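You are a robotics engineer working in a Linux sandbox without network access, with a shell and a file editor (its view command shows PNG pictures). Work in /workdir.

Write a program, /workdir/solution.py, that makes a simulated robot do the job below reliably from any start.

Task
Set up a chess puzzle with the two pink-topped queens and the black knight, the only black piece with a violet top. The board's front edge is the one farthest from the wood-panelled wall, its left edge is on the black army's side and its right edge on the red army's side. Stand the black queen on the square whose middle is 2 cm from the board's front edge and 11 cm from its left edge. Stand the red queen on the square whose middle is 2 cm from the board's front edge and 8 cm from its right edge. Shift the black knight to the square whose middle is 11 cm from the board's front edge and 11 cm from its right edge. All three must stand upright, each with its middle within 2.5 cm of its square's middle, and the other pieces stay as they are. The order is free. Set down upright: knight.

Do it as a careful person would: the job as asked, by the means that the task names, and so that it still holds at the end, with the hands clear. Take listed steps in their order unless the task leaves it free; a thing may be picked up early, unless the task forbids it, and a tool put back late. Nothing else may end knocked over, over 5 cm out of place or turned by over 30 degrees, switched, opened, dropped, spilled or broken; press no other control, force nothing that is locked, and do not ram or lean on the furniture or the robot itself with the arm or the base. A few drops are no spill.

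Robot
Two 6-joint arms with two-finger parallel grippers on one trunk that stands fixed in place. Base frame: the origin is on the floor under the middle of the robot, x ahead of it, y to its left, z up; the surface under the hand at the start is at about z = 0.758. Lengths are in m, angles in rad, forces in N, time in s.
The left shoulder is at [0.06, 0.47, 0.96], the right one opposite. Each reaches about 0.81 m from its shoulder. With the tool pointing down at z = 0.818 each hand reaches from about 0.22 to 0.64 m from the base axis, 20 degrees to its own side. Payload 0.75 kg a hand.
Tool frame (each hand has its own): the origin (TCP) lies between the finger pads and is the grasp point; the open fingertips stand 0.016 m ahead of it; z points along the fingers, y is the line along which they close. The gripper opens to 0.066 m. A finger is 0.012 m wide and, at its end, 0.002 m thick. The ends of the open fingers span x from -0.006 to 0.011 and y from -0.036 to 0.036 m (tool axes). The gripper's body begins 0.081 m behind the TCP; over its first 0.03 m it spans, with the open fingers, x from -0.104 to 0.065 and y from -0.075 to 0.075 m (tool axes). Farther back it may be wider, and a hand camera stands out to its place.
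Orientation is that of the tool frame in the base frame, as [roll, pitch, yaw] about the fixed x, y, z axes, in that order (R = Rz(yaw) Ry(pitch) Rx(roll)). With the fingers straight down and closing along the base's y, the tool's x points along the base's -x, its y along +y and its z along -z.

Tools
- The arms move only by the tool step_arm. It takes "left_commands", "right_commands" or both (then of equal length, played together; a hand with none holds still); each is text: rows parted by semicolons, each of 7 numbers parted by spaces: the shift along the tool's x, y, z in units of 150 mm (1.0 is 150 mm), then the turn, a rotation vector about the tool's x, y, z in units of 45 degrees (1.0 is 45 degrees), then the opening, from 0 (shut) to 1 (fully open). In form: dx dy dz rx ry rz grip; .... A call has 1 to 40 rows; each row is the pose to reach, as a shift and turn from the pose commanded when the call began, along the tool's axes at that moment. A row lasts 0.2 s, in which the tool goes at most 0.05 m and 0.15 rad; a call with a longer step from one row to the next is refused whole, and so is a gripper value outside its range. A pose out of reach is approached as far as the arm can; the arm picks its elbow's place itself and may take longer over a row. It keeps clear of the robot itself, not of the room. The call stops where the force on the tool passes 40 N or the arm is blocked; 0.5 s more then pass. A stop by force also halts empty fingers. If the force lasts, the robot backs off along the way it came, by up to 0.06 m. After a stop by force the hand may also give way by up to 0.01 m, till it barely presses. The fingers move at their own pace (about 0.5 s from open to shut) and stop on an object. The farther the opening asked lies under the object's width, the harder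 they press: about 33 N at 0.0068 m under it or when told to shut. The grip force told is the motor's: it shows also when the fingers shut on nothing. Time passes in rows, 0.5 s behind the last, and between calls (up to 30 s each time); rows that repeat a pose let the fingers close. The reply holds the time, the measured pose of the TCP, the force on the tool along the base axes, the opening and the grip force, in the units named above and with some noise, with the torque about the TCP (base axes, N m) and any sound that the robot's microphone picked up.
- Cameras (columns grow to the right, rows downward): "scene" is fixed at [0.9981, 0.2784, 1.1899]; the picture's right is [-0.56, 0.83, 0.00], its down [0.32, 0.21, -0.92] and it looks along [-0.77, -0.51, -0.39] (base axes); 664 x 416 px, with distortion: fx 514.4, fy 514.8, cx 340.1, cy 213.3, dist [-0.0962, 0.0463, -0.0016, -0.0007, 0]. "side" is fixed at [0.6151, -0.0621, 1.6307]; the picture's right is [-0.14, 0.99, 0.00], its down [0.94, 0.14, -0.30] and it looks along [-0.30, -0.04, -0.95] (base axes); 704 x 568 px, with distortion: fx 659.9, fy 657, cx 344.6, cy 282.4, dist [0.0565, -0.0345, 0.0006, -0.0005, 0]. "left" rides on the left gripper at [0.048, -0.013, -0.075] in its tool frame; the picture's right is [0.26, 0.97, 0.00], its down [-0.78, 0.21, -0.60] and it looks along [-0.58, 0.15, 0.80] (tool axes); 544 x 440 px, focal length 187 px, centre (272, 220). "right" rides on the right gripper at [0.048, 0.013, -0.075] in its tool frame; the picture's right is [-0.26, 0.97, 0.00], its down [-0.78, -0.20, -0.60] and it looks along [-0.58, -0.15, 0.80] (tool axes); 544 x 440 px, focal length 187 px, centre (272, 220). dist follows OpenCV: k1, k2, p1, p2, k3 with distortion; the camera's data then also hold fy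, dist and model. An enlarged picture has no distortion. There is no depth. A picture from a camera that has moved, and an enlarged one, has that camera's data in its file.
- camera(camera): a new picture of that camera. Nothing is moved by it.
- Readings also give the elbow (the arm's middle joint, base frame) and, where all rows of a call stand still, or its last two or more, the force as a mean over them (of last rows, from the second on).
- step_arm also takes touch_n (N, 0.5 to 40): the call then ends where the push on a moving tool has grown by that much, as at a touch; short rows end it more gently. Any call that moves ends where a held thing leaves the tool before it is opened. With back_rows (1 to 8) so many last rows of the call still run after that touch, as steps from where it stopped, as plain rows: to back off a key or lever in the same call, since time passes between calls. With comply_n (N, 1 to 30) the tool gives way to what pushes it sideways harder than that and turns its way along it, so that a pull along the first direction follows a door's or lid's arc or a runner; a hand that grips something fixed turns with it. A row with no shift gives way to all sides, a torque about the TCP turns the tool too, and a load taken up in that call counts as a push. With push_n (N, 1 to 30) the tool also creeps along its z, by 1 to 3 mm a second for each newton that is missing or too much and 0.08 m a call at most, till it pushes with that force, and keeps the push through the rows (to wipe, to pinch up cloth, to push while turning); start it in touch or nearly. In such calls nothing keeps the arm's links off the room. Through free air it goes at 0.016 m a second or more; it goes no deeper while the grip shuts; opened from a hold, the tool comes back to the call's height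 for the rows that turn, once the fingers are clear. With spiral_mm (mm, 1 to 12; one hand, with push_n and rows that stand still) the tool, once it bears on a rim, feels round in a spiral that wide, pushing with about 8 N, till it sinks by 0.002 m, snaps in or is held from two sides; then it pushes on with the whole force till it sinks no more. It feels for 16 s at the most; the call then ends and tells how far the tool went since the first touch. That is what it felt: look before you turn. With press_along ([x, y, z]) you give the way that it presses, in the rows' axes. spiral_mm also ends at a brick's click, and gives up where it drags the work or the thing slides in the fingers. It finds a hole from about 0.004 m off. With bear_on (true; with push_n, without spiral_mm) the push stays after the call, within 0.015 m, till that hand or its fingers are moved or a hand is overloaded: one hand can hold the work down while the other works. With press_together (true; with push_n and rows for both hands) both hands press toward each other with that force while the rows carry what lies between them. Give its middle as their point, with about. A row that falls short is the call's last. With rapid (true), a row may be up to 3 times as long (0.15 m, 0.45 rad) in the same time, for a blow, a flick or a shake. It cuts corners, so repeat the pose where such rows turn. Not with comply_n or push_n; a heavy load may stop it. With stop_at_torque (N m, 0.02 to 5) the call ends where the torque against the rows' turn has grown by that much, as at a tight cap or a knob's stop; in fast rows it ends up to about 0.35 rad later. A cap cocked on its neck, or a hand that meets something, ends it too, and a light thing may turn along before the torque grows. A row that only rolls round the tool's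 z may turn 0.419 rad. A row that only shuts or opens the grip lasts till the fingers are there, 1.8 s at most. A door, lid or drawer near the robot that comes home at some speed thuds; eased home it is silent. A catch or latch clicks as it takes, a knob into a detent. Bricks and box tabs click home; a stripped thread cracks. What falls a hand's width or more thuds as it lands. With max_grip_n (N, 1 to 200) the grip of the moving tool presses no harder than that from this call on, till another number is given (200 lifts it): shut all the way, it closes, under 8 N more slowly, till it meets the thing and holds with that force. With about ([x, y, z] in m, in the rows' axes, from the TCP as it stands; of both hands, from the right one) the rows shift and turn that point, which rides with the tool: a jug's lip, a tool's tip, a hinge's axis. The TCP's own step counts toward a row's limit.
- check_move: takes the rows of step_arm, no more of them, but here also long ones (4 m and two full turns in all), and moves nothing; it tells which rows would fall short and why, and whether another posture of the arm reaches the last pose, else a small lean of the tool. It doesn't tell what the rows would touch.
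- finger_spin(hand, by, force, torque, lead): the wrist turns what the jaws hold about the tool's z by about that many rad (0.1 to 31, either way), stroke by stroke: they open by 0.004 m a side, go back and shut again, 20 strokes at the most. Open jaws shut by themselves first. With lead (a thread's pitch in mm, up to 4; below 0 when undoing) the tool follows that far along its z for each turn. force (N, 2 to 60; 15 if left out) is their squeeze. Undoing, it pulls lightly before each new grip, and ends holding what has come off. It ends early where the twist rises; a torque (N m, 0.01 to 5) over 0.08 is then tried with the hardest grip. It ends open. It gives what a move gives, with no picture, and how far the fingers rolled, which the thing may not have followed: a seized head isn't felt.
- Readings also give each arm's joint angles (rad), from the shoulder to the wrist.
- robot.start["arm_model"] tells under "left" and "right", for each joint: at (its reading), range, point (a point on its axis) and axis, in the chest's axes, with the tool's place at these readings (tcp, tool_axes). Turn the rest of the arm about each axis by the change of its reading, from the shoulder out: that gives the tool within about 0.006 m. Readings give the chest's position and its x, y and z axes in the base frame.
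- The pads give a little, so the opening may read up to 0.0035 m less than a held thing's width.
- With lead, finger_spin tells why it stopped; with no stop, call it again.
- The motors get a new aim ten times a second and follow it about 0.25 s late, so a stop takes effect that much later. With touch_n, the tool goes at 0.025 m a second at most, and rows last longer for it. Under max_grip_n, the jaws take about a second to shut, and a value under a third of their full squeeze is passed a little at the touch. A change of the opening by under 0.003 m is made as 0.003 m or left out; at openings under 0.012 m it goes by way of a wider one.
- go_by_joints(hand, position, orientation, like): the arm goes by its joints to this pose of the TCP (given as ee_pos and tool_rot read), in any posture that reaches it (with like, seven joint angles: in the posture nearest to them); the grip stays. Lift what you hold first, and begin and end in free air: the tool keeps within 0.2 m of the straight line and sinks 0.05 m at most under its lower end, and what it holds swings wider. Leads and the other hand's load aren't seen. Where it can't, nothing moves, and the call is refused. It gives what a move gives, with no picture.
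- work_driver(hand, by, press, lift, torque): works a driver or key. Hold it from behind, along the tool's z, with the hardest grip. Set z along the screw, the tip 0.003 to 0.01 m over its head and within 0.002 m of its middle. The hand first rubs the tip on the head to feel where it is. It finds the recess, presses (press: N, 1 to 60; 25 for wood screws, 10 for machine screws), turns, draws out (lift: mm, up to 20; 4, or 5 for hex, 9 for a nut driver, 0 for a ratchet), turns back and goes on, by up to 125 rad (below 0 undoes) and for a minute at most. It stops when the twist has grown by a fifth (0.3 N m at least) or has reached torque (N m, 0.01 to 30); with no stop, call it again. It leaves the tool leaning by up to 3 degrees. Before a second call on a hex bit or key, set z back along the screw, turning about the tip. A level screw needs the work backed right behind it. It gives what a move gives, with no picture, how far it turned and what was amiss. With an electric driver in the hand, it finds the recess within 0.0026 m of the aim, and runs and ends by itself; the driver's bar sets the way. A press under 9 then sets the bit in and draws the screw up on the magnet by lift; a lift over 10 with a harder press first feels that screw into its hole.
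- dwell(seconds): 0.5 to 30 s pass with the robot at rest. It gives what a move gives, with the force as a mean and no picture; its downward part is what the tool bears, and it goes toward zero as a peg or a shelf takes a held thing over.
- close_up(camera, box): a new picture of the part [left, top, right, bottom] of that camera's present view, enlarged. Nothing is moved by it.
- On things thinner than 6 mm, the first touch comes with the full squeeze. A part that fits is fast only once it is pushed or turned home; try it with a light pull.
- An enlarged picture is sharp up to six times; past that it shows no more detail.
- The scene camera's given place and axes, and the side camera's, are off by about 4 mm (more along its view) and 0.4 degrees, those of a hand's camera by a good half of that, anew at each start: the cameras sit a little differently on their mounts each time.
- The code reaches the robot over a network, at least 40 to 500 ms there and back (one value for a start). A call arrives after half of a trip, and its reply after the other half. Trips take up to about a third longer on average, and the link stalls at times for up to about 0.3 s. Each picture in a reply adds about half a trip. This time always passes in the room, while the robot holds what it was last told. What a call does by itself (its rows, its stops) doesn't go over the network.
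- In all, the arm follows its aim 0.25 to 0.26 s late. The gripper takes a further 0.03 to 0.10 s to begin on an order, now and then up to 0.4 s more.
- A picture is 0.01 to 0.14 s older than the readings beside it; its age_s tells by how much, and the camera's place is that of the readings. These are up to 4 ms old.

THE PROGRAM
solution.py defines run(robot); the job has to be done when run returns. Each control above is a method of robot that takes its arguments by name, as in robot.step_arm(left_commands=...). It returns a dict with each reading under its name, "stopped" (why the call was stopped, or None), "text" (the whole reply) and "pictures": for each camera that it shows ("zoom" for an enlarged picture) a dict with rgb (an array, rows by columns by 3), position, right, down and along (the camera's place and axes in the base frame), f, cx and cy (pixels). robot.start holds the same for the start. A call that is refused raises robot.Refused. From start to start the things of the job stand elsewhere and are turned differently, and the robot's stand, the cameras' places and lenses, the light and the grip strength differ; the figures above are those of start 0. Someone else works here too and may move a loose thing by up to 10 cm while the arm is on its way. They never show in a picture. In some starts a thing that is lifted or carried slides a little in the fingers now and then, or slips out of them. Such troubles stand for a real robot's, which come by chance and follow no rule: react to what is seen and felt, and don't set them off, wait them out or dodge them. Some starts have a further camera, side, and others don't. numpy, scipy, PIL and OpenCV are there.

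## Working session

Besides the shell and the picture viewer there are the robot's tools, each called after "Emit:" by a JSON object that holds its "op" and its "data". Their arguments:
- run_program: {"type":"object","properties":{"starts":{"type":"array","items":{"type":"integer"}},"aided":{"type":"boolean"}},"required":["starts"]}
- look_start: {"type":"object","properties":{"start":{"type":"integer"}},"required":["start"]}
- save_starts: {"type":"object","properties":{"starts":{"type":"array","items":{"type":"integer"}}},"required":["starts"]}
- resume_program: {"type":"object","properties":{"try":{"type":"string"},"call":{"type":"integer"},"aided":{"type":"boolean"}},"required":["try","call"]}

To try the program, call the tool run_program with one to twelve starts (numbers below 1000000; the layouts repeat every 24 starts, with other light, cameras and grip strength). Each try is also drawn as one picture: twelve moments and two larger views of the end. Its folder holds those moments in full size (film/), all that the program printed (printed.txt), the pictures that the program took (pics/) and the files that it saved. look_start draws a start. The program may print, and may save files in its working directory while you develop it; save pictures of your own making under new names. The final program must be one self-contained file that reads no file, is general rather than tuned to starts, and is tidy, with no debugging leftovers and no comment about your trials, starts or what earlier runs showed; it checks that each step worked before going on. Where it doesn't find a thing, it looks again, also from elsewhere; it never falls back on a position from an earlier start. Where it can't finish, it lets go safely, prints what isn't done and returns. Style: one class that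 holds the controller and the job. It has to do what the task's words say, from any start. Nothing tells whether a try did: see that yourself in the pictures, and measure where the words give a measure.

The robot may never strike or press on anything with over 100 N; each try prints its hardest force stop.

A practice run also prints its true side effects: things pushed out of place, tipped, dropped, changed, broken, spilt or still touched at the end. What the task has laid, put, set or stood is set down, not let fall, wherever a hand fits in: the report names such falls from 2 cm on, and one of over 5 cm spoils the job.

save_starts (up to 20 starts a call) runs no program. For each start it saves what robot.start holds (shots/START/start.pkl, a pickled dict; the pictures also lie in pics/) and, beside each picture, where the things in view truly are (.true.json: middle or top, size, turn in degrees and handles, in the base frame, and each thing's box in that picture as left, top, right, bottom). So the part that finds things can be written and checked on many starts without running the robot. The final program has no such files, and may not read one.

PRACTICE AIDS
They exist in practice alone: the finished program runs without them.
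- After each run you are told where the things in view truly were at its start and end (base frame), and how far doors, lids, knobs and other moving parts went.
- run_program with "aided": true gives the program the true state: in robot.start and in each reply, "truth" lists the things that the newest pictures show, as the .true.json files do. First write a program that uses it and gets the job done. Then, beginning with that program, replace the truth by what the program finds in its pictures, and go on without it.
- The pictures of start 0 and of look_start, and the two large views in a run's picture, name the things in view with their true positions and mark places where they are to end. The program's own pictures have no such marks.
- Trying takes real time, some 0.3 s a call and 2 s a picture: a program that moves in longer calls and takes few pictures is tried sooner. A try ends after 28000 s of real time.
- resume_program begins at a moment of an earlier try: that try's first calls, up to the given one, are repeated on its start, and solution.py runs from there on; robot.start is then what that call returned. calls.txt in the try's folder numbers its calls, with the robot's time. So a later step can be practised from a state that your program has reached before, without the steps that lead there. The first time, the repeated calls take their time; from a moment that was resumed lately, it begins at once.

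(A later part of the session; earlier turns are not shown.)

Emit:
{"op": "run_program", "data": {"starts": [0,1,3,5,27,38], "aided": true}}

```text
start 0: the program crashed; ended at 126 s after 96 calls; force stops 1, the hardest at 40 N; side effects: none; picture: runs/005_start0/film.png
truly, at the start (base frame, m): chess knight middle [0.639, -0.147, 0.798], turned -123.0 degrees; chess square e5 top [0.615, -0.213, 0.778], turned -135.0 degrees; chess queen middle [0.494, 0.024, 0.763], turned -170.0 degrees; chess square h4 top [0.577, -0.13, 0.778], turned -135.0 degrees; chess queen middle [0.407, -0.047, 0.763], turned 144.0 degrees; chess square h6 top [0.536, -0.174, 0.778], turned -135.0 degrees; chess rook middle [0.497, -0.217, 0.795], turned -136.0 degrees; chess knight middle [0.516, -0.237, 0.798], turned -105.0 degrees; chess pawn middle [0.519, -0.194, 0.793], turned -143.0 degrees; chess bishop middle [0.535, -0.253, 0.798], turned -49.0 degrees; chess pawn middle [0.535, -0.212, 0.793], turned 175.0 degrees; chess king middle [0.554, -0.273, 0.803], turned -93.0 degrees; chess pawn middle [0.556, -0.231, 0.793], turned -80.0 degrees; chess bishop middle [0.595, -0.314, 0.798], turned -77.0 degrees; chess board middle [0.593, -0.257, 0.769], turned -135.0 degrees; chess pawn middle [0.618, -0.253, 0.793], turned -141.0 degrees
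truly, at the end (base frame, m): chess knight middle [0.639, -0.147, 0.798], turned -123.0 degrees; chess square e5 top [0.615, -0.213, 0.778], turned -135.0 degrees; chess queen middle [0.494, 0.024, 0.763], turned -170.0 degrees; chess square h4 top [0.577, -0.13, 0.778], turned -135.0 degrees; chess queen middle [0.407, -0.047, 0.763], turned 144.0 degrees; chess square h6 top [0.536, -0.174, 0.778], turned -135.0 degrees; chess pawn middle [0.519, -0.194, 0.793], turned -143.0 degrees; chess pawn middle [0.616, -0.092, 0.793], turned -97.0 degrees; chess rook middle [0.497, -0.217, 0.795], turned -136.0 degrees; chess rook middle [0.632, -0.069, 0.795], turned -135.0 degrees; chess pawn middle [0.535, -0.212, 0.793], turned 175.0 degrees; chess pawn middle [0.635, -0.111, 0.793], turned 15.0 degrees; chess knight middle [0.516, -0.237, 0.798], turned -105.0 degrees; chess pawn middle [0.556, -0.231, 0.793], turned -80.0 degrees; chess bishop middle [0.535, -0.253, 0.798], turned -49.0 degrees; chess pawn middle [0.655, -0.129, 0.793], turned -105.0 degrees
 0] lag [   2.0    0.4    1.8   -7.3    0.2   11.1] None
r [ 494.5 -195.4  928.2] err [   0.4   -0.4    0.2] dir [ 1  1 -1 -1  1  1] lag [  -3.3    1.2   21.7    3.7   -7.2   -5.1] None
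r [ 494.5 -195.4  928.2] err [  -0.3    2.0    0.9] dir [ 0  1 -1  1  1  1] lag [  -1.2    5.0   11.4   -0.0    1.4   -2.1] None
r [ 494.5 -195.4  908.2] err [   0.8   -1.0    2.2] dir [-1  1  1 -1 -1  0] lag [  -0.2    1.1    1.0    3.2    2.6   -4.9] None
r [ 494.5 -195.4  928.2] err [  -0.8    0.3   -2.3] dir [ 1 -1 -1  0  1 -1] lag [  -0.9   48.3   14.3   -3.3   -0.5    4.3] None
r [ 484.5 -200.4  928.2] err [   0.6    0.4    2.6] dir [ 0 -1  1  1 -1  1] lag [  -1.6   44.7   -1.8    2.2    3.4   -1.3] None
r [ 487.5 -200.4  925.2] err [  -1.3    0.7   -1.0] dir [ 0  1  0  0 -1 -1] lag [   1.6   -0.7   20.4    5.3   -0.6   -0.3] None
r [ 530.2 -189.5  953.3] err [  -1.8   -0.3    0.3] dir [-1 -1  1 -1 -1 -1] lag [   1.6   43.3   -4.0    5.4   12.5   -2.6] None
r [ 530.2 -189.5  953.3] err [   0.2   -0.1   -2.4] dir [ 0  1  1  0 -1  0] lag [   0.2    2.3   -0.3    7.6    5.7   -4.5] None
r [ 379.3   23.3  933.2] err [   1.0    0.1   -1.9] dir [ 1  1 -1  1  1  1] lag [  -0.3    2.9   21.1   -4.3   -8.0   -4.8] None
r [ 379.3   23.3  933.2] err [  -0.7    0.9   -3.2] dir [ 0  0 -1  1  1  1] lag [   0.3    9.2   18.7   -0.6   -8.9   -2.4] None
r [ 400.0  -30.0  930.0] err [ -20.4   50.4   -1.4] dir [-1  1 -1  1  1 -1] lag [ 186.9  -70.0  191.6 -312.3 -278.6 1178.2] stopped in row 4 (right hand): the force on the tool passed its limit at 40 N (the readings are from after the stop); the commanded pose is now the measured one
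Traceback (most recent call last):
  File "solution.py", line 85, in run
    p=[0.4,-0.03,0.88]; R=frame(0.8,-0.1); c.move([0.4,-0.03,0.93],R);c.move(p,R)
                                                                      ~~~~~~^^^^^
  File "solution.py", line 62, in move
    s.take(s.r.step_arm(**{h+'_commands':';'.join(txt)},**k))
           ~~~~~~~~~~~~^^^^^^^^^^^^^^^^^^^^^^^^^^^^^^^^^^^^^
Refused: row 1 steps farther than a row can; nothing moved

start 1: the program ran to its end; ended at 142 s after 112 calls; force stops 0; side effects: none; picture: runs/005_start1/film.png
truly, at the start (base frame, m): chess knight middle [0.603, -0.182, 0.798], turned -123.0 degrees; chess square e5 top [0.58, -0.249, 0.778], turned -135.0 degrees; chess queen middle [0.486, 0.008, 0.763], turned -58.0 degrees; chess square h4 top [0.541, -0.165, 0.778], turned -135.0 degrees; chess queen middle [0.386, -0.068, 0.763], turned -52.0 degrees; chess square h6 top [0.501, -0.209, 0.778], turned -135.0 degrees; chess rook middle [0.461, -0.252, 0.795], turned -136.0 degrees; chess knight middle [0.48, -0.272, 0.798], turned -105.0 degrees; chess pawn middle [0.483, -0.229, 0.793], turned -143.0 degrees; chess pawn middle [0.5, -0.247, 0.793], turned 175.0 degrees; chess bishop middle [0.5, -0.288, 0.798], turned -49.0 degrees; chess king middle [0.519, -0.308, 0.803], turned -93.0 degrees; chess pawn middle [0.52, -0.266, 0.793], turned -80.0 degrees; chess bishop middle [0.56, -0.349, 0.798], turned -77.0 degrees; chess pawn middle [0.583, -0.288, 0.793], turned -141.0 degrees; chess board middle [0.558, -0.292, 0.769], turned -135.0 degrees
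truly, at the end (base frame, m): chess knight middle [0.603, -0.182, 0.798], turned -123.0 degrees; chess square e5 top [0.58, -0.249, 0.778], turned -135.0 degrees; chess queen middle [0.486, 0.008, 0.763], turned -58.0 degrees; chess square h4 top [0.541, -0.165, 0.778], turned -135.0 degrees; chess queen middle [0.386, -0.068, 0.763], turned -52.0 degrees; chess square h6 top [0.501, -0.209, 0.778], turned -135.0 degrees; chess pawn middle [0.58, -0.128, 0.793], turned -97.0 degrees; chess rook middle [0.597, -0.104, 0.795], turned -135.0 degrees; chess pawn middle [0.483, -0.229, 0.793], turned -143.0 degrees; chess pawn middle [0.599, -0.146, 0.793], turned 15.0 degrees; chess rook middle [0.461, -0.252, 0.795], turned -136.0 degrees; chess pawn middle [0.5, -0.247, 0.793], turned 175.0 degrees; chess knight middle [0.48, -0.272, 0.798], turned -105.0 degrees; chess pawn middle [0.62, -0.164, 0.793], turned -105.0 degrees; chess bishop middle [0.641, -0.15, 0.798], turned -43.0 degrees; chess pawn middle [0.52, -0.266, 0.793], turned -80.0 degrees
[ 1  1 -1 -1  1  1] lag [  -3.2    5.5   14.3    1.8   -3.5   -4.2] None
r [ 552.9 -205.2  906.7] err [  -1.2   -0.7   -4.4] dir [0 0 0 0 1 0] lag [  -3.9   50.4   -9.5    3.7    3.8   -8.5] None
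r [ 552.9 -205.2  886.7] err [  -0.3    0.5    1.3] dir [ 0  0  1 -1 -1  1] lag [  -1.7   47.1   -4.8   -1.6    8.4    0.2] None
r [ 552.9 -205.2  906.7] err [   0.3    0.9   -3.3] dir [ 0  0 -1  0  1  0] lag [   4.8   47.4   13.4   -2.2   -1.3    5.6] None
r [ 542.9 -210.2  906.7] err [   0.4   -1.5   -6.1] dir [-1 -1  1  0 -1 -1] lag [  -0.4   52.0   -4.5    1.4    6.3   -0.0] None
r [ 545.9 -210.2  903.7] err [   0.3   -0.0   -0.5] dir [ 0  1 -1  0  1  0] lag [  -1.4    7.0   12.6    3.2   -1.4    0.9] None
r [ 415.1    0.6  911.0] err [  -1.8   -0.8   -0.7] dir [ 1  1 -1 -1  1  1] lag [  -4.0   -7.1   39.6    6.6  -17.0   -5.5] None
r [ 415.1    0.6  911.0] err [   0.4    0.9   -0.2] dir [ 0  1 -1 -1  1  0] lag [  -4.5    8.7    9.4    8.8    3.0   -7.4] None
r [ 459.5 -231.4  928.2] err [  -1.7    1.3    3.6] dir [-1 -1  1  1 -1 -1] lag [   4.8   39.4    3.5   -3.8    0.5   10.4] None
r [ 459.5 -231.4  928.2] err [  -1.1   -0.6    1.1] dir [-1  0  0  1  0 -1] lag [   4.0    0.1   19.0   -1.1   -6.4    4.9] None
r [ 400.0  -30.0  930.0] err [  -0.5   -0.1   -0.1] dir [ 1  1 -1  1  1 -1] lag [  -4.1   -2.0   30.3    0.8   -9.5    7.5] None
r [ 400.0  -30.0  880.0] err [  -1.3   -1.6   -5.5] dir [ 0  1  1 -1 -1 -1] lag [  -2.0    4.3   10.4    3.1   -0.4   -2.2] None
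r [ 400.0  -30.0  880.0] err [   1.7    1.2   -0.8] dir [ 0  0 -1  0  0  1] lag [   4.2   46.1   19.9   -3.0   -1.7   -3.3] None
r [ 400.0  -30.0  880.0] err [   0.0   -1.0   -0.7] dir [ 0 -1  1  1  0  0] lag [   2.2   45.4   14.3   -0.5   -9.9    2.0] None
r [ 400.0  -30.0  880.0] err [  -0.4   -1.0    0.2] dir [0 0 0 0 0 0] lag [  -6.6   43.3   23.6    8.8   -8.6    4.1] None
r [ 400.0  -30.0  880.0] err [  -0.1    0.7    2.3] dir [ 1  0 -1 -1  0  0] lag [  -5.0    4.0   16.3    7.0    5.1    5.9] None
r [ 400.0  -30.0  880.0] err [   1.7    1.1   -0.9] dir [ 0  0  1  0 -1 -1] lag [   4.5    5.4   14.1   -5.2   -5.0    1.9] None
r [ 400.0  -30.0  880.0] err [  -0.5   -1.1   -1.0] dir [0 0 0 1 1 0] lag [   1.3   48.4   12.5    2.2   -3.3   -5.9] None
r [ 400.0  -30.0  880.0] err [   0.1   -0.1    1.2] dir [ 0  0  0 -1  0  1] lag [  -4.5   50.0    5.4    4.4    3.4   -1.5] None
r [ 400.0  -30.0  880.0] err [  -0.4    0.7    1.3] dir [0 0 0 0 0 0] lag [  -2.0   51.5   -1.9   -0.8    8.7    4.9] None

start 3: the program ran to its end; ended at 145 s after 112 calls; force stops 0; side effects: none; picture: runs/005_start3/film.png
truly, at the start (base frame, m): chess knight middle [0.603, -0.182, 0.798], turned -123.0 degrees; chess square e5 top [0.58, -0.249, 0.778], turned -135.0 degrees; chess queen middle [0.45, 0.015, 0.763], turned -177.0 degrees; chess square h4 top [0.541, -0.166, 0.778], turned -135.0 degrees; chess queen middle [0.393, -0.064, 0.763], turned 151.0 degrees; chess square h6 top [0.501, -0.209, 0.778], turned -135.0 degrees; chess rook middle [0.461, -0.252, 0.795], turned -136.0 degrees; chess knight middle [0.48, -0.272, 0.798], turned -105.0 degrees; chess bishop middle [0.5, -0.288, 0.798], turned -49.0 degrees; chess pawn middle [0.483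, -0.23, 0.793], turned -143.0 degrees; chess pawn middle [0.5, -0.247, 0.793], turned 175.0 degrees; chess king middle [0.519, -0.308, 0.803], turned -93.0 degrees; chess pawn middle [0.52, -0.267, 0.793], turned -80.0 degrees; chess bishop middle [0.56, -0.349, 0.798], turned -77.0 degrees; chess board middle [0.558, -0.293, 0.769], turned -135.0 degrees; chess pawn middle [0.583, -0.288, 0.793], turned -141.0 degrees
truly, at the end (base frame, m): chess knight middle [0.603, -0.182, 0.798], turned -123.0 degrees; chess square e5 top [0.58, -0.249, 0.778], turned -135.0 degrees; chess queen middle [0.45, 0.015, 0.763], turned -177.0 degrees; chess square h4 top [0.541, -0.166, 0.778], turned -135.0 degrees; chess queen middle [0.393, -0.064, 0.763], turned 151.0 degrees; chess square h6 top [0.501, -0.209, 0.778], turned -135.0 degrees; chess pawn middle [0.58, -0.128, 0.793], turned -97.0 degrees; chess rook middle [0.597, -0.104, 0.795], turned -135.0 degrees; chess pawn middle [0.483, -0.23, 0.793], turned -143.0 degrees; chess rook middle [0.461, -0.252, 0.795], turned -136.0 degrees; chess pawn middle [0.599, -0.146, 0.793], turned 15.0 degrees; chess pawn middle [0.5, -0.247, 0.793], turned 175.0 degrees; chess knight middle [0.48, -0.272, 0.798], turned -105.0 degrees; chess pawn middle [0.62, -0.164, 0.793], turned -105.0 degrees; chess pawn middle [0.52, -0.267, 0.793], turned -80.0 degrees; chess bishop middle [0.641, -0.15, 0.798], turned -43.0 degrees
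  1  1] lag [  -1.8   -6.3   39.5    2.2  -17.8   -0.3] None
r [ 552.9 -205.2  906.7] err [   1.8    1.0    0.1] dir [ 0  1 -1 -1  1  0] lag [  -1.5    7.9   12.7    1.9   -2.7   -1.7] None
r [ 552.9 -205.2  886.7] err [   1.2    0.3    0.6] dir [ 0  0  1  0 -1  0] lag [  -0.9   39.1   -7.1   -1.5    9.5   -1.2] None
r [ 552.9 -205.2  906.7] err [  -1.6   -1.0  -10.1] dir [ 0  0 -1  0  1  0] lag [  -0.5   44.9   26.3   -5.2  -11.8   -2.5] None
r [ 542.9 -210.2  906.7] err [  -0.9   -0.1  -11.0] dir [ 0 -1  1  1 -1  0] lag [  -1.1   54.8   -8.0   -0.1    9.4   -2.8] None
r [ 545.9 -210.2  903.7] err [   2.0    0.7    6.7] dir [ 0 -1 -1 -1  1  0] lag [   2.3   53.3    6.8    1.5    1.3    0.3] None
r [ 415.1    0.6  911.0] err [  -0.4   -1.7    0.3] dir [ 1  1 -1 -1  1  1] lag [  -3.6   -4.8   29.0    4.1   -8.9   -5.9] None
r [ 415.1    0.6  911.0] err [   0.1    0.6   -0.7] dir [ 0  1 -1  0  1  0] lag [  -3.2    2.0   18.2    4.3   -3.1   -7.8] None
r [ 459.5 -231.4  928.2] err [  -0.6    0.0    4.5] dir [-1 -1  1  1  0 -1] lag [   6.2   42.5   -6.1   -7.0   -1.9    7.6] None
r [ 459.5 -231.4  928.2] err [   2.7    1.1    1.5] dir [-1  1 -1  1 -1 -1] lag [   2.2    2.7   11.6   -0.5    4.6   -0.3] None
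r [ 400.0  -30.0  930.0] err [  -0.6   -1.1   -4.6] dir [ 1  1 -1  1  1 -1] lag [  -3.5   -2.0   36.4   -1.6  -16.5    0.3] None
r [ 400.0  -30.0  880.0] err [  -0.9    0.0   -5.5] dir [ 0  1  1  0 -1  0] lag [  -2.3   18.6  -26.1   -1.5   20.7    2.0] None
r [ 400.0  -30.0  880.0] err [  -2.5   -2.0  -13.0] dir [ 0 -1  1  0 -1  0] lag [   3.1   53.1   -2.0   -0.6    5.2    2.6] None
r [ 400.0  -30.0  880.0] err [   2.6    1.4    8.1] dir [ 0 -1 -1  0  1  0] lag [   1.5   55.0    5.0   -1.7    1.8    1.9] None
r [ 400.0  -30.0  880.0] err [   0.0   -0.2    1.6] dir [ 0 -1  1  0 -1  0] lag [  -4.6   43.0   15.2    0.9   -7.3   -1.6] None
r [ 400.0  -30.0  880.0] err [   0.4    0.1    6.8] dir [ 0  0 -1 -1  1  0] lag [  -4.4    6.5   15.1    2.3   -4.4   -8.2] None
r [ 400.0  -30.0  880.0] err [  -0.4    1.4    0.8] dir [0 1 0 0 0 1] lag [  -1.9   11.5    2.6   -2.6    2.4   -1.3] None
r [ 400.0  -30.0  880.0] err [  -0.9    0.3   -2.3] dir [0 0 1 0 0 0] lag [   2.7   50.9   -4.5    0.3    6.9    6.0] None
r [ 400.0  -30.0  880.0] err [   0.0    0.2   -2.0] dir [ 0 -1  1  0 -1 -1] lag [   1.8   54.7   -5.3    5.5    5.0    2.7] None
r [ 400.0  -30.0  880.0] err [   0.1   -2.5    0.6] dir [ 0 -1  0 -1  0  0] lag [   0.2   46.7    8.0    1.7   -6.0   -5.9] None

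start 5: the program ran to its end; ended at 130 s after 112 calls; force stops 0; side effects: none; picture: runs/005_start5/film.png
truly, at the start (base frame, m): chess knight middle [0.671, -0.13, 0.798], turned 29.0 degrees; chess square e5 top [0.651, -0.178, 0.778], turned -135.0 degrees; chess queen middle [0.54, 0.059, 0.763], turned 178.0 degrees; chess square h4 top [0.612, -0.095, 0.778], turned -135.0 degrees; chess queen middle [0.43, -0.037, 0.763], turned 65.0 degrees; chess square h6 top [0.572, -0.138, 0.778], turned -135.0 degrees; chess rook middle [0.532, -0.181, 0.795], turned -136.0 degrees; chess knight middle [0.551, -0.202, 0.798], turned -105.0 degrees; chess pawn middle [0.554, -0.159, 0.793], turned -143.0 degrees; chess bishop middle [0.571, -0.217, 0.798], turned -49.0 degrees; chess pawn middle [0.57, -0.176, 0.793], turned 175.0 degrees; chess king middle [0.589, -0.237, 0.803], turned -93.0 degrees; chess pawn middle [0.591, -0.196, 0.793], turned -80.0 degrees; chess bishop middle [0.63, -0.279, 0.798], turned -77.0 degrees; chess board middle [0.628, -0.222, 0.769], turned -135.0 degrees; chess pawn middle [0.653, -0.218, 0.793], turned -141.0 degrees
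truly, at the end (base frame, m): chess knight middle [0.671, -0.13, 0.798], turned 29.0 degrees; chess square e5 top [0.651, -0.178, 0.778], turned -135.0 degrees; chess queen middle [0.54, 0.059, 0.763], turned 178.0 degrees; chess square h4 top [0.612, -0.095, 0.778], turned -135.0 degrees; chess queen middle [0.43, -0.037, 0.763], turned 65.0 degrees; chess square h6 top [0.572, -0.138, 0.778], turned -135.0 degrees; chess rook middle [0.532, -0.181, 0.795], turned -136.0 degrees; chess pawn middle [0.554, -0.159, 0.793], turned -143.0 degrees; chess pawn middle [0.57, -0.176, 0.793], turned 175.0 degrees; chess knight middle [0.551, -0.202, 0.798], turned -105.0 degrees; chess bishop middle [0.571, -0.217, 0.798], turned -49.0 degrees; chess pawn middle [0.651, -0.057, 0.793], turned -97.0 degrees; chess pawn middle [0.591, -0.196, 0.793], turned -80.0 degrees; chess rook middle [0.667, -0.033, 0.795], turned -135.0 degrees; chess pawn middle [0.67, -0.075, 0.793], turned 15.0 degrees; chess king middle [0.589, -0.237, 0.803], turned -93.0 degrees
] lag [   3.6   48.7   -4.4    1.9   10.9    6.0] None
r [ 566.2 -154.5  953.3] err [  -0.9   -0.6   -0.6] dir [ 0  0  1  0 -1  0] lag [   4.6   46.9    0.1   -4.4   10.8    9.2] None
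r [ 566.2 -154.5  933.3] err [   1.6   -0.3   -0.8] dir [ 0  1  1 -1 -1  1] lag [   2.6    7.2   -3.3   -3.4    8.8    0.2] None
r [ 566.2 -154.5  953.3] err [   0.2   -0.9    0.5] dir [ 0 -1 -1  1  1 -1] lag [   1.5   44.7   23.5   -3.5  -10.9    7.2] None
r [ 556.2 -159.5  953.3] err [  -0.9    2.1   -1.9] dir [ 1 -1  1 -1 -1  1] lag [  -0.4   46.4    1.2   -2.8    0.8    2.4] None
r [ 559.2 -159.5  950.3] err [   0.1   -0.3    3.3] dir [-1  1 -1  1  1 -1] lag [   1.9    3.3   19.2    3.0   -5.1   -1.7] None
r [ 581.6 -285.5  904.9] err [   0.4   -0.5    1.8] dir [-1  1 -1  1  1 -1] lag [   4.1    0.6   17.2   -8.7   -4.5    7.1] None
r [ 581.6 -285.5  904.9] err [  -1.4   -0.0   -2.3] dir [ 0  1  0  1  0 -1] lag [   3.5    3.9    2.4   -6.0    0.5    6.1] None
r [ 451.5  -99.3  926.1] err [   0.8   -0.2    0.5] dir [ 1  1 -1 -1  1  1] lag [  -4.1    4.5   12.4   12.1   -1.2  -10.5] None
r [ 451.5  -99.3  926.1] err [   0.6    0.9    1.1] dir [ 1  0  0 -1  0  1] lag [  -2.2    6.4   -4.4    5.9    4.8   -9.0] None
r [ 400.0  -30.0  930.0] err [  -0.4    0.1   -2.2] dir [ 1  1 -1  1  1 -1] lag [  -2.6   -7.9   43.5   -3.2  -22.9    1.5] None
r [ 400.0  -30.0  880.0] err [  -0.7   -1.2   -7.3] dir [ 0  1  1 -1 -1  1] lag [  -0.8    3.9    3.8   -0.1    0.1   -0.4] None
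r [ 400.0  -30.0  880.0] err [   4.8    4.2    3.6] dir [ 0  0 -1  0  0  0] lag [   2.8   56.1   11.6   -5.6   -0.8    7.8] None
r [ 400.0  -30.0  880.0] err [   0.1    1.2    4.0] dir [ 0 -1  1  1  0 -1] lag [  -2.1   45.9    9.7   -3.8   -6.6    2.0] None
r [ 400.0  -30.0  880.0] err [  -2.3   -2.1    1.5] dir [0 0 0 0 1 1] lag [  -0.8   -3.4   21.2   -0.9  -14.9   -1.5] None
r [ 400.0  -30.0  880.0] err [   1.3    0.3   -3.9] dir [ 0  1 -1  0  0  0] lag [   2.9   12.7    3.5   -1.8    6.9   -0.2] None
r [ 400.0  -30.0  880.0] err [   0.7    0.7   -3.3] dir [ 0 -1  1  0 -1  0] lag [  -3.4   51.5    3.7   -0.4    0.1    1.6] None
r [ 400.0  -30.0  880.0] err [  -1.9   -1.4    0.5] dir [ 0 -1  0  0  1  0] lag [  -2.5   48.4    8.9    0.5   -7.5   -2.0] None
r [ 400.0  -30.0  880.0] err [  -1.2   -0.6    0.9] dir [ 0  0  0  0 -1  0] lag [  -1.4    9.6   12.0    0.6    3.5   -5.5] None
r [ 400.0  -30.0  880.0] err [   2.0    0.8    0.0] dir [ 0  0  0  0 -1  0] lag [   2.3    9.8   11.4   -0.0   -3.9   -7.2] None

start 27: the program ran to its end; ended at 193 s after 112 calls; force stops 0; side effects: none; picture: runs/005_start27/film.png
truly, at the start (base frame, m): chess knight middle [0.603, -0.182, 0.798], turned -123.0 degrees; chess square e5 top [0.58, -0.249, 0.778], turned -135.0 degrees; chess queen middle [0.45, 0.015, 0.763], turned -177.0 degrees; chess square h4 top [0.541, -0.166, 0.778], turned -135.0 degrees; chess queen middle [0.393, -0.064, 0.763], turned 151.0 degrees; chess square h6 top [0.501, -0.209, 0.778], turned -135.0 degrees; chess rook middle [0.461, -0.252, 0.795], turned -136.0 degrees; chess knight middle [0.48, -0.272, 0.798], turned -105.0 degrees; chess pawn middle [0.483, -0.23, 0.793], turned -143.0 degrees; chess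 bishop middle [0.5, -0.288, 0.798], turned -49.0 degrees; chess pawn middle [0.5, -0.247, 0.793], turned 175.0 degrees; chess king middle [0.519, -0.308, 0.803], turned -93.0 degrees; chess pawn middle [0.52, -0.267, 0.793], turned -80.0 degrees; chess pawn middle [0.58, -0.128, 0.793], turned -97.0 degrees; chess rook middle [0.597, -0.104, 0.795], turned -135.0 degrees; chess bishop middle [0.56, -0.349, 0.798], turned -77.0 degrees
truly, at the end (base frame, m): chess knight middle [0.603, -0.182, 0.798], turned -123.0 degrees; chess square e5 top [0.58, -0.249, 0.778], turned -135.0 degrees; chess queen middle [0.45, 0.015, 0.763], turned -177.0 degrees; chess square h4 top [0.541, -0.166, 0.778], turned -135.0 degrees; chess queen middle [0.393, -0.064, 0.763], turned 151.0 degrees; chess square h6 top [0.501, -0.209, 0.778], turned -135.0 degrees; chess pawn middle [0.58, -0.128, 0.793], turned -97.0 degrees; chess rook middle [0.597, -0.104, 0.795], turned -135.0 degrees; chess pawn middle [0.483, -0.23, 0.793], turned -143.0 degrees; chess rook middle [0.461, -0.252, 0.795], turned -136.0 degrees; chess pawn middle [0.599, -0.146, 0.793], turned 15.0 degrees; chess pawn middle [0.5, -0.247, 0.793], turned 175.0 degrees; chess knight middle [0.48, -0.272, 0.798], turned -105.0 degrees; chess pawn middle [0.62, -0.164, 0.793], turned -105.0 degrees; chess pawn middle [0.52, -0.267, 0.793], turned -80.0 degrees; chess bishop middle [0.641, -0.15, 0.798], turned -43.0 degrees
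 -1 -1  1  1] lag [   0.4    9.0   11.1   -1.7   -2.6   -0.4] None
r [ 552.9 -205.2  906.7] err [   1.5   -0.5   -0.1] dir [0 0 1 0 1 0] lag [  -1.1   33.1    1.0   -3.4    0.0   -1.6] None
r [ 552.9 -205.2  886.7] err [  -0.3   -1.2    2.7] dir [ 0  0  1  0 -1  0] lag [  -0.8    4.9   -0.3   -1.6    6.9   -1.3] None
r [ 552.9 -205.2  906.7] err [   0.7   -0.7   -3.5] dir [ 0  0 -1  0  1  0] lag [  -0.8   33.9   12.2   -1.6   -4.5   -2.3] None
r [ 542.9 -210.2  906.7] err [   0.5   -1.3  -12.5] dir [ 0 -1  1  0 -1  0] lag [  -1.7   54.9   -7.2   -1.3    8.2   -2.2] None
r [ 545.9 -210.2  903.7] err [   0.8    1.5    1.9] dir [ 0 -1 -1  0  0  0] lag [  -0.6   53.3    9.1    0.4    5.7   -1.3] None
r [ 415.1    0.6  911.0] err [  -0.9    1.6   -2.0] dir [ 1  1 -1 -1  1  1] lag [   0.1   20.7   -9.2    7.6    6.2   -7.5] None
r [ 415.1    0.6  911.0] err [   0.1    0.6   -3.7] dir [ 0 -1  1 -1 -1  1] lag [   1.7   60.9  -10.4    3.0    4.8   -2.0] None
r [ 459.5 -231.4  928.2] err [  -1.5    0.4    7.1] dir [-1 -1  1  1  0 -1] lag [   6.0   41.7   -4.6   -5.0    6.1    5.7] None
r [ 459.5 -231.4  928.2] err [  -1.4   -1.1    5.7] dir [-1  0  0  1  0 -1] lag [   4.2    2.6    4.2   -1.3    4.3    4.6] None
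r [ 400.0  -30.0  930.0] err [   0.5   -1.1   -1.0] dir [ 1  1 -1  1  1 -1] lag [  -2.3   12.8    9.8    0.1   -4.5    5.3] None
r [ 400.0  -30.0  880.0] err [  -2.9   -2.8  -12.9] dir [ 1  1  1  0 -1 -1] lag [  -0.7   21.7   23.4    1.2   -9.8    0.6] None
r [ 400.0  -30.0  880.0] err [  -0.8   -2.5   -2.9] dir [ 0 -1  0  0  0  0] lag [   3.0   33.9   48.5   -1.1  -20.9   -5.0] None
r [ 400.0  -30.0  880.0] err [   3.1    2.8   14.9] dir [ 0  0 -1  0  1  0] lag [  -1.5   13.7   12.4   -2.3   -1.6   -7.2] None
r [ 400.0  -30.0  880.0] err [   1.4    1.8    7.4] dir [ 0  0  1  0 -1  1] lag [  -1.8    6.2    1.0   -1.7    1.3   -2.0] None
r [ 400.0  -30.0  880.0] err [   0.0    1.0   -2.3] dir [0 1 0 0 0 0] lag [  -1.3   15.9   -9.7   -0.4    5.4    3.3] None
r [ 400.0  -30.0  880.0] err [  -0.2   -0.5   -4.2] dir [ 0  0  1  0  0 -1] lag [  -1.0   44.3  -14.9    1.6   10.0   -0.8] None
r [ 400.0  -30.0  880.0] err [  -0.4   -0.9   -5.1] dir [0 0 1 0 0 0] lag [  -0.8   53.9  -15.6   -1.3   11.3   -6.1] None
r [ 400.0  -30.0  880.0] err [  -1.0   -0.4   -5.3] dir [ 0  0  0  0 -1  1] lag [  -0.3   60.7  -10.7    0.1    7.5   -5.0] None
r [ 400.0  -30.0  880.0] err [   1.1    1.6    3.6] dir [ 0 -1 -1  0  1  0] lag [  -0.5   61.7   -1.9    4.4    3.7    0.1] None

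start 38: the program ran to its end; ended at 137 s after 112 calls; force stops 0; side effects: none; picture: runs/005_start38/film.png
truly, at the start (base frame, m): chess knight middle [0.622, -0.152, 0.798], turned 102.0 degrees; chess square e5 top [0.615, -0.213, 0.778], turned -135.0 degrees; chess queen middle [0.509, 0.004, 0.763], turned -56.0 degrees; chess square h4 top [0.577, -0.13, 0.778], turned -135.0 degrees; chess queen middle [0.39, -0.098, 0.763], turned 62.0 degrees; chess square h6 top [0.536, -0.174, 0.778], turned -135.0 degrees; chess rook middle [0.497, -0.217, 0.795], turned -136.0 degrees; chess knight middle [0.516, -0.237, 0.798], turned -105.0 degrees; chess pawn middle [0.519, -0.194, 0.793], turned -143.0 degrees; chess bishop middle [0.535, -0.253, 0.798], turned -49.0 degrees; chess pawn middle [0.535, -0.212, 0.793], turned 175.0 degrees; chess king middle [0.554, -0.273, 0.803], turned -93.0 degrees; chess pawn middle [0.556, -0.231, 0.793], turned -80.0 degrees; chess bishop middle [0.595, -0.314, 0.798], turned -77.0 degrees; chess board middle [0.593, -0.257, 0.769], turned -135.0 degrees; chess pawn middle [0.618, -0.253, 0.793], turned -141.0 degrees
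truly, at the end (base frame, m): chess knight middle [0.622, -0.152, 0.798], turned 102.0 degrees; chess square e5 top [0.615, -0.213, 0.778], turned -135.0 degrees; chess queen middle [0.509, 0.004, 0.763], turned -56.0 degrees; chess square h4 top [0.577, -0.13, 0.778], turned -135.0 degrees; chess queen middle [0.39, -0.098, 0.763], turned 62.0 degrees; chess square h6 top [0.536, -0.174, 0.778], turned -135.0 degrees; chess pawn middle [0.519, -0.194, 0.793], turned -143.0 degrees; chess rook middle [0.497, -0.217, 0.795], turned -136.0 degrees; chess pawn middle [0.616, -0.092, 0.793], turned -97.0 degrees; chess pawn middle [0.535, -0.212, 0.793], turned 175.0 degrees; chess rook middle [0.632, -0.069, 0.795], turned -135.0 degrees; chess knight middle [0.516, -0.237, 0.798], turned -105.0 degrees; chess pawn middle [0.635, -0.111, 0.793], turned 15.0 degrees; chess pawn middle [0.556, -0.231, 0.793], turned -80.0 degrees; chess bishop middle [0.535, -0.253, 0.798], turned -49.0 degrees; chess pawn middle [0.655, -0.129, 0.793], turned -105.0 degrees
 -1 -1  1  1] lag [  -2.6    7.0   10.6    3.0   -2.7   -4.5] None
r [ 494.5 -195.4  928.2] err [   0.7    0.1   -0.8] dir [-1  0  0  1  1 -1] lag [   1.2   48.9   -8.5    1.4    1.6   -5.4] None
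r [ 494.5 -195.4  908.2] err [   0.1   -0.9    2.1] dir [ 0  1  1  0 -1  1] lag [  -6.1    2.8   -2.6    8.6    6.2   -7.4] None
r [ 494.5 -195.4  928.2] err [   0.7   -0.2   -1.5] dir [ 0 -1 -1 -1  1  0] lag [  -2.9   49.3    6.6    1.0    4.3   -0.5] None
r [ 484.5 -200.4  928.2] err [   0.8    0.4    1.9] dir [ 0 -1  1  0 -1  0] lag [  -2.9   47.8   -6.5    1.5    7.2   -5.3] None
r [ 487.5 -200.4  925.2] err [  -1.0    1.2   -1.3] dir [ 0  1  0  0 -1  0] lag [   4.3    0.7   14.8    0.9   -2.5    1.3] None
r [ 530.2 -189.5  953.3] err [  -2.4   -0.8    0.1] dir [-1 -1  1 -1 -1 -1] lag [   3.5   44.7   -5.4    1.2   10.9    6.7] None
r [ 530.2 -189.5  953.3] err [  -0.6    0.3   -2.9] dir [ 0  1  0  0 -1 -1] lag [   4.9    3.5   11.8   -1.3    5.2    8.0] None
r [ 379.3   23.3  933.2] err [   2.0   -0.3   -3.2] dir [ 1  1 -1  1  1  1] lag [  -5.4    2.6   19.5    0.4  -10.5   -7.4] None
r [ 379.3   23.3  933.2] err [  -0.3    1.2   -1.0] dir [ 1  0 -1  0  1  0] lag [  -3.7    4.6   19.3   -0.8  -13.6   -4.5] None
r [ 400.0  -30.0  930.0] err [   0.7   -1.4   -1.1] dir [-1  1 -1  1  1 -1] lag [   1.8    5.1   18.8   -1.7   -9.8   -0.4] None
r [ 400.0  -30.0  880.0] err [  -0.4   -0.2   -6.3] dir [ 0 -1  1  0 -1  1] lag [  -4.0   62.7  -18.4    0.1   13.5   -5.4] None
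r [ 400.0  -30.0  880.0] err [  -0.6    0.3    0.8] dir [ 0 -1  1  0 -1  0] lag [  -3.0   59.8  -15.2    1.3   12.6   -2.2] None
r [ 400.0  -30.0  880.0] err [   1.4    2.4    0.9] dir [ 0  0 -1  0  0  0] lag [  -1.6    5.9   13.4   -0.8    4.3   -7.0] None
r [ 400.0  -30.0  880.0] err [  -2.8   -4.8   -6.3] dir [0 0 1 0 1 1] lag [   0.9   11.4   -2.7   -3.3    1.7   -4.3] None
r [ 400.0  -30.0  880.0] err [   2.7    2.9    6.5] dir [ 0 -1 -1  0 -1  0] lag [  -0.3   50.8    7.6   -2.0    3.3    2.5] None
r [ 400.0  -30.0  880.0] err [  -0.8   -0.2   -3.9] dir [0 1 1 0 0 0] lag [  -2.3    6.8    7.4    0.0   -6.8    2.8] None
r [ 400.0  -30.0  880.0] err [  -1.2   -0.3   -0.7] dir [ 0  0 -1  0  1  0] lag [   3.4   52.5    7.4   -2.5   -1.8    3.3] None
r [ 400.0  -30.0  880.0] err [   1.1    1.0    2.3] dir [ 0  0  0  0 -1  0] lag [   2.2   50.2    3.8   -0.5    1.3   -0.2] None
r [ 400.0  -30.0  880.0] err [  -0.8   -1.1   -3.6] dir [0 0 1 0 0 0] lag [  -3.3    4.4   20.8   -0.3  -11.5   -6.7] None
```

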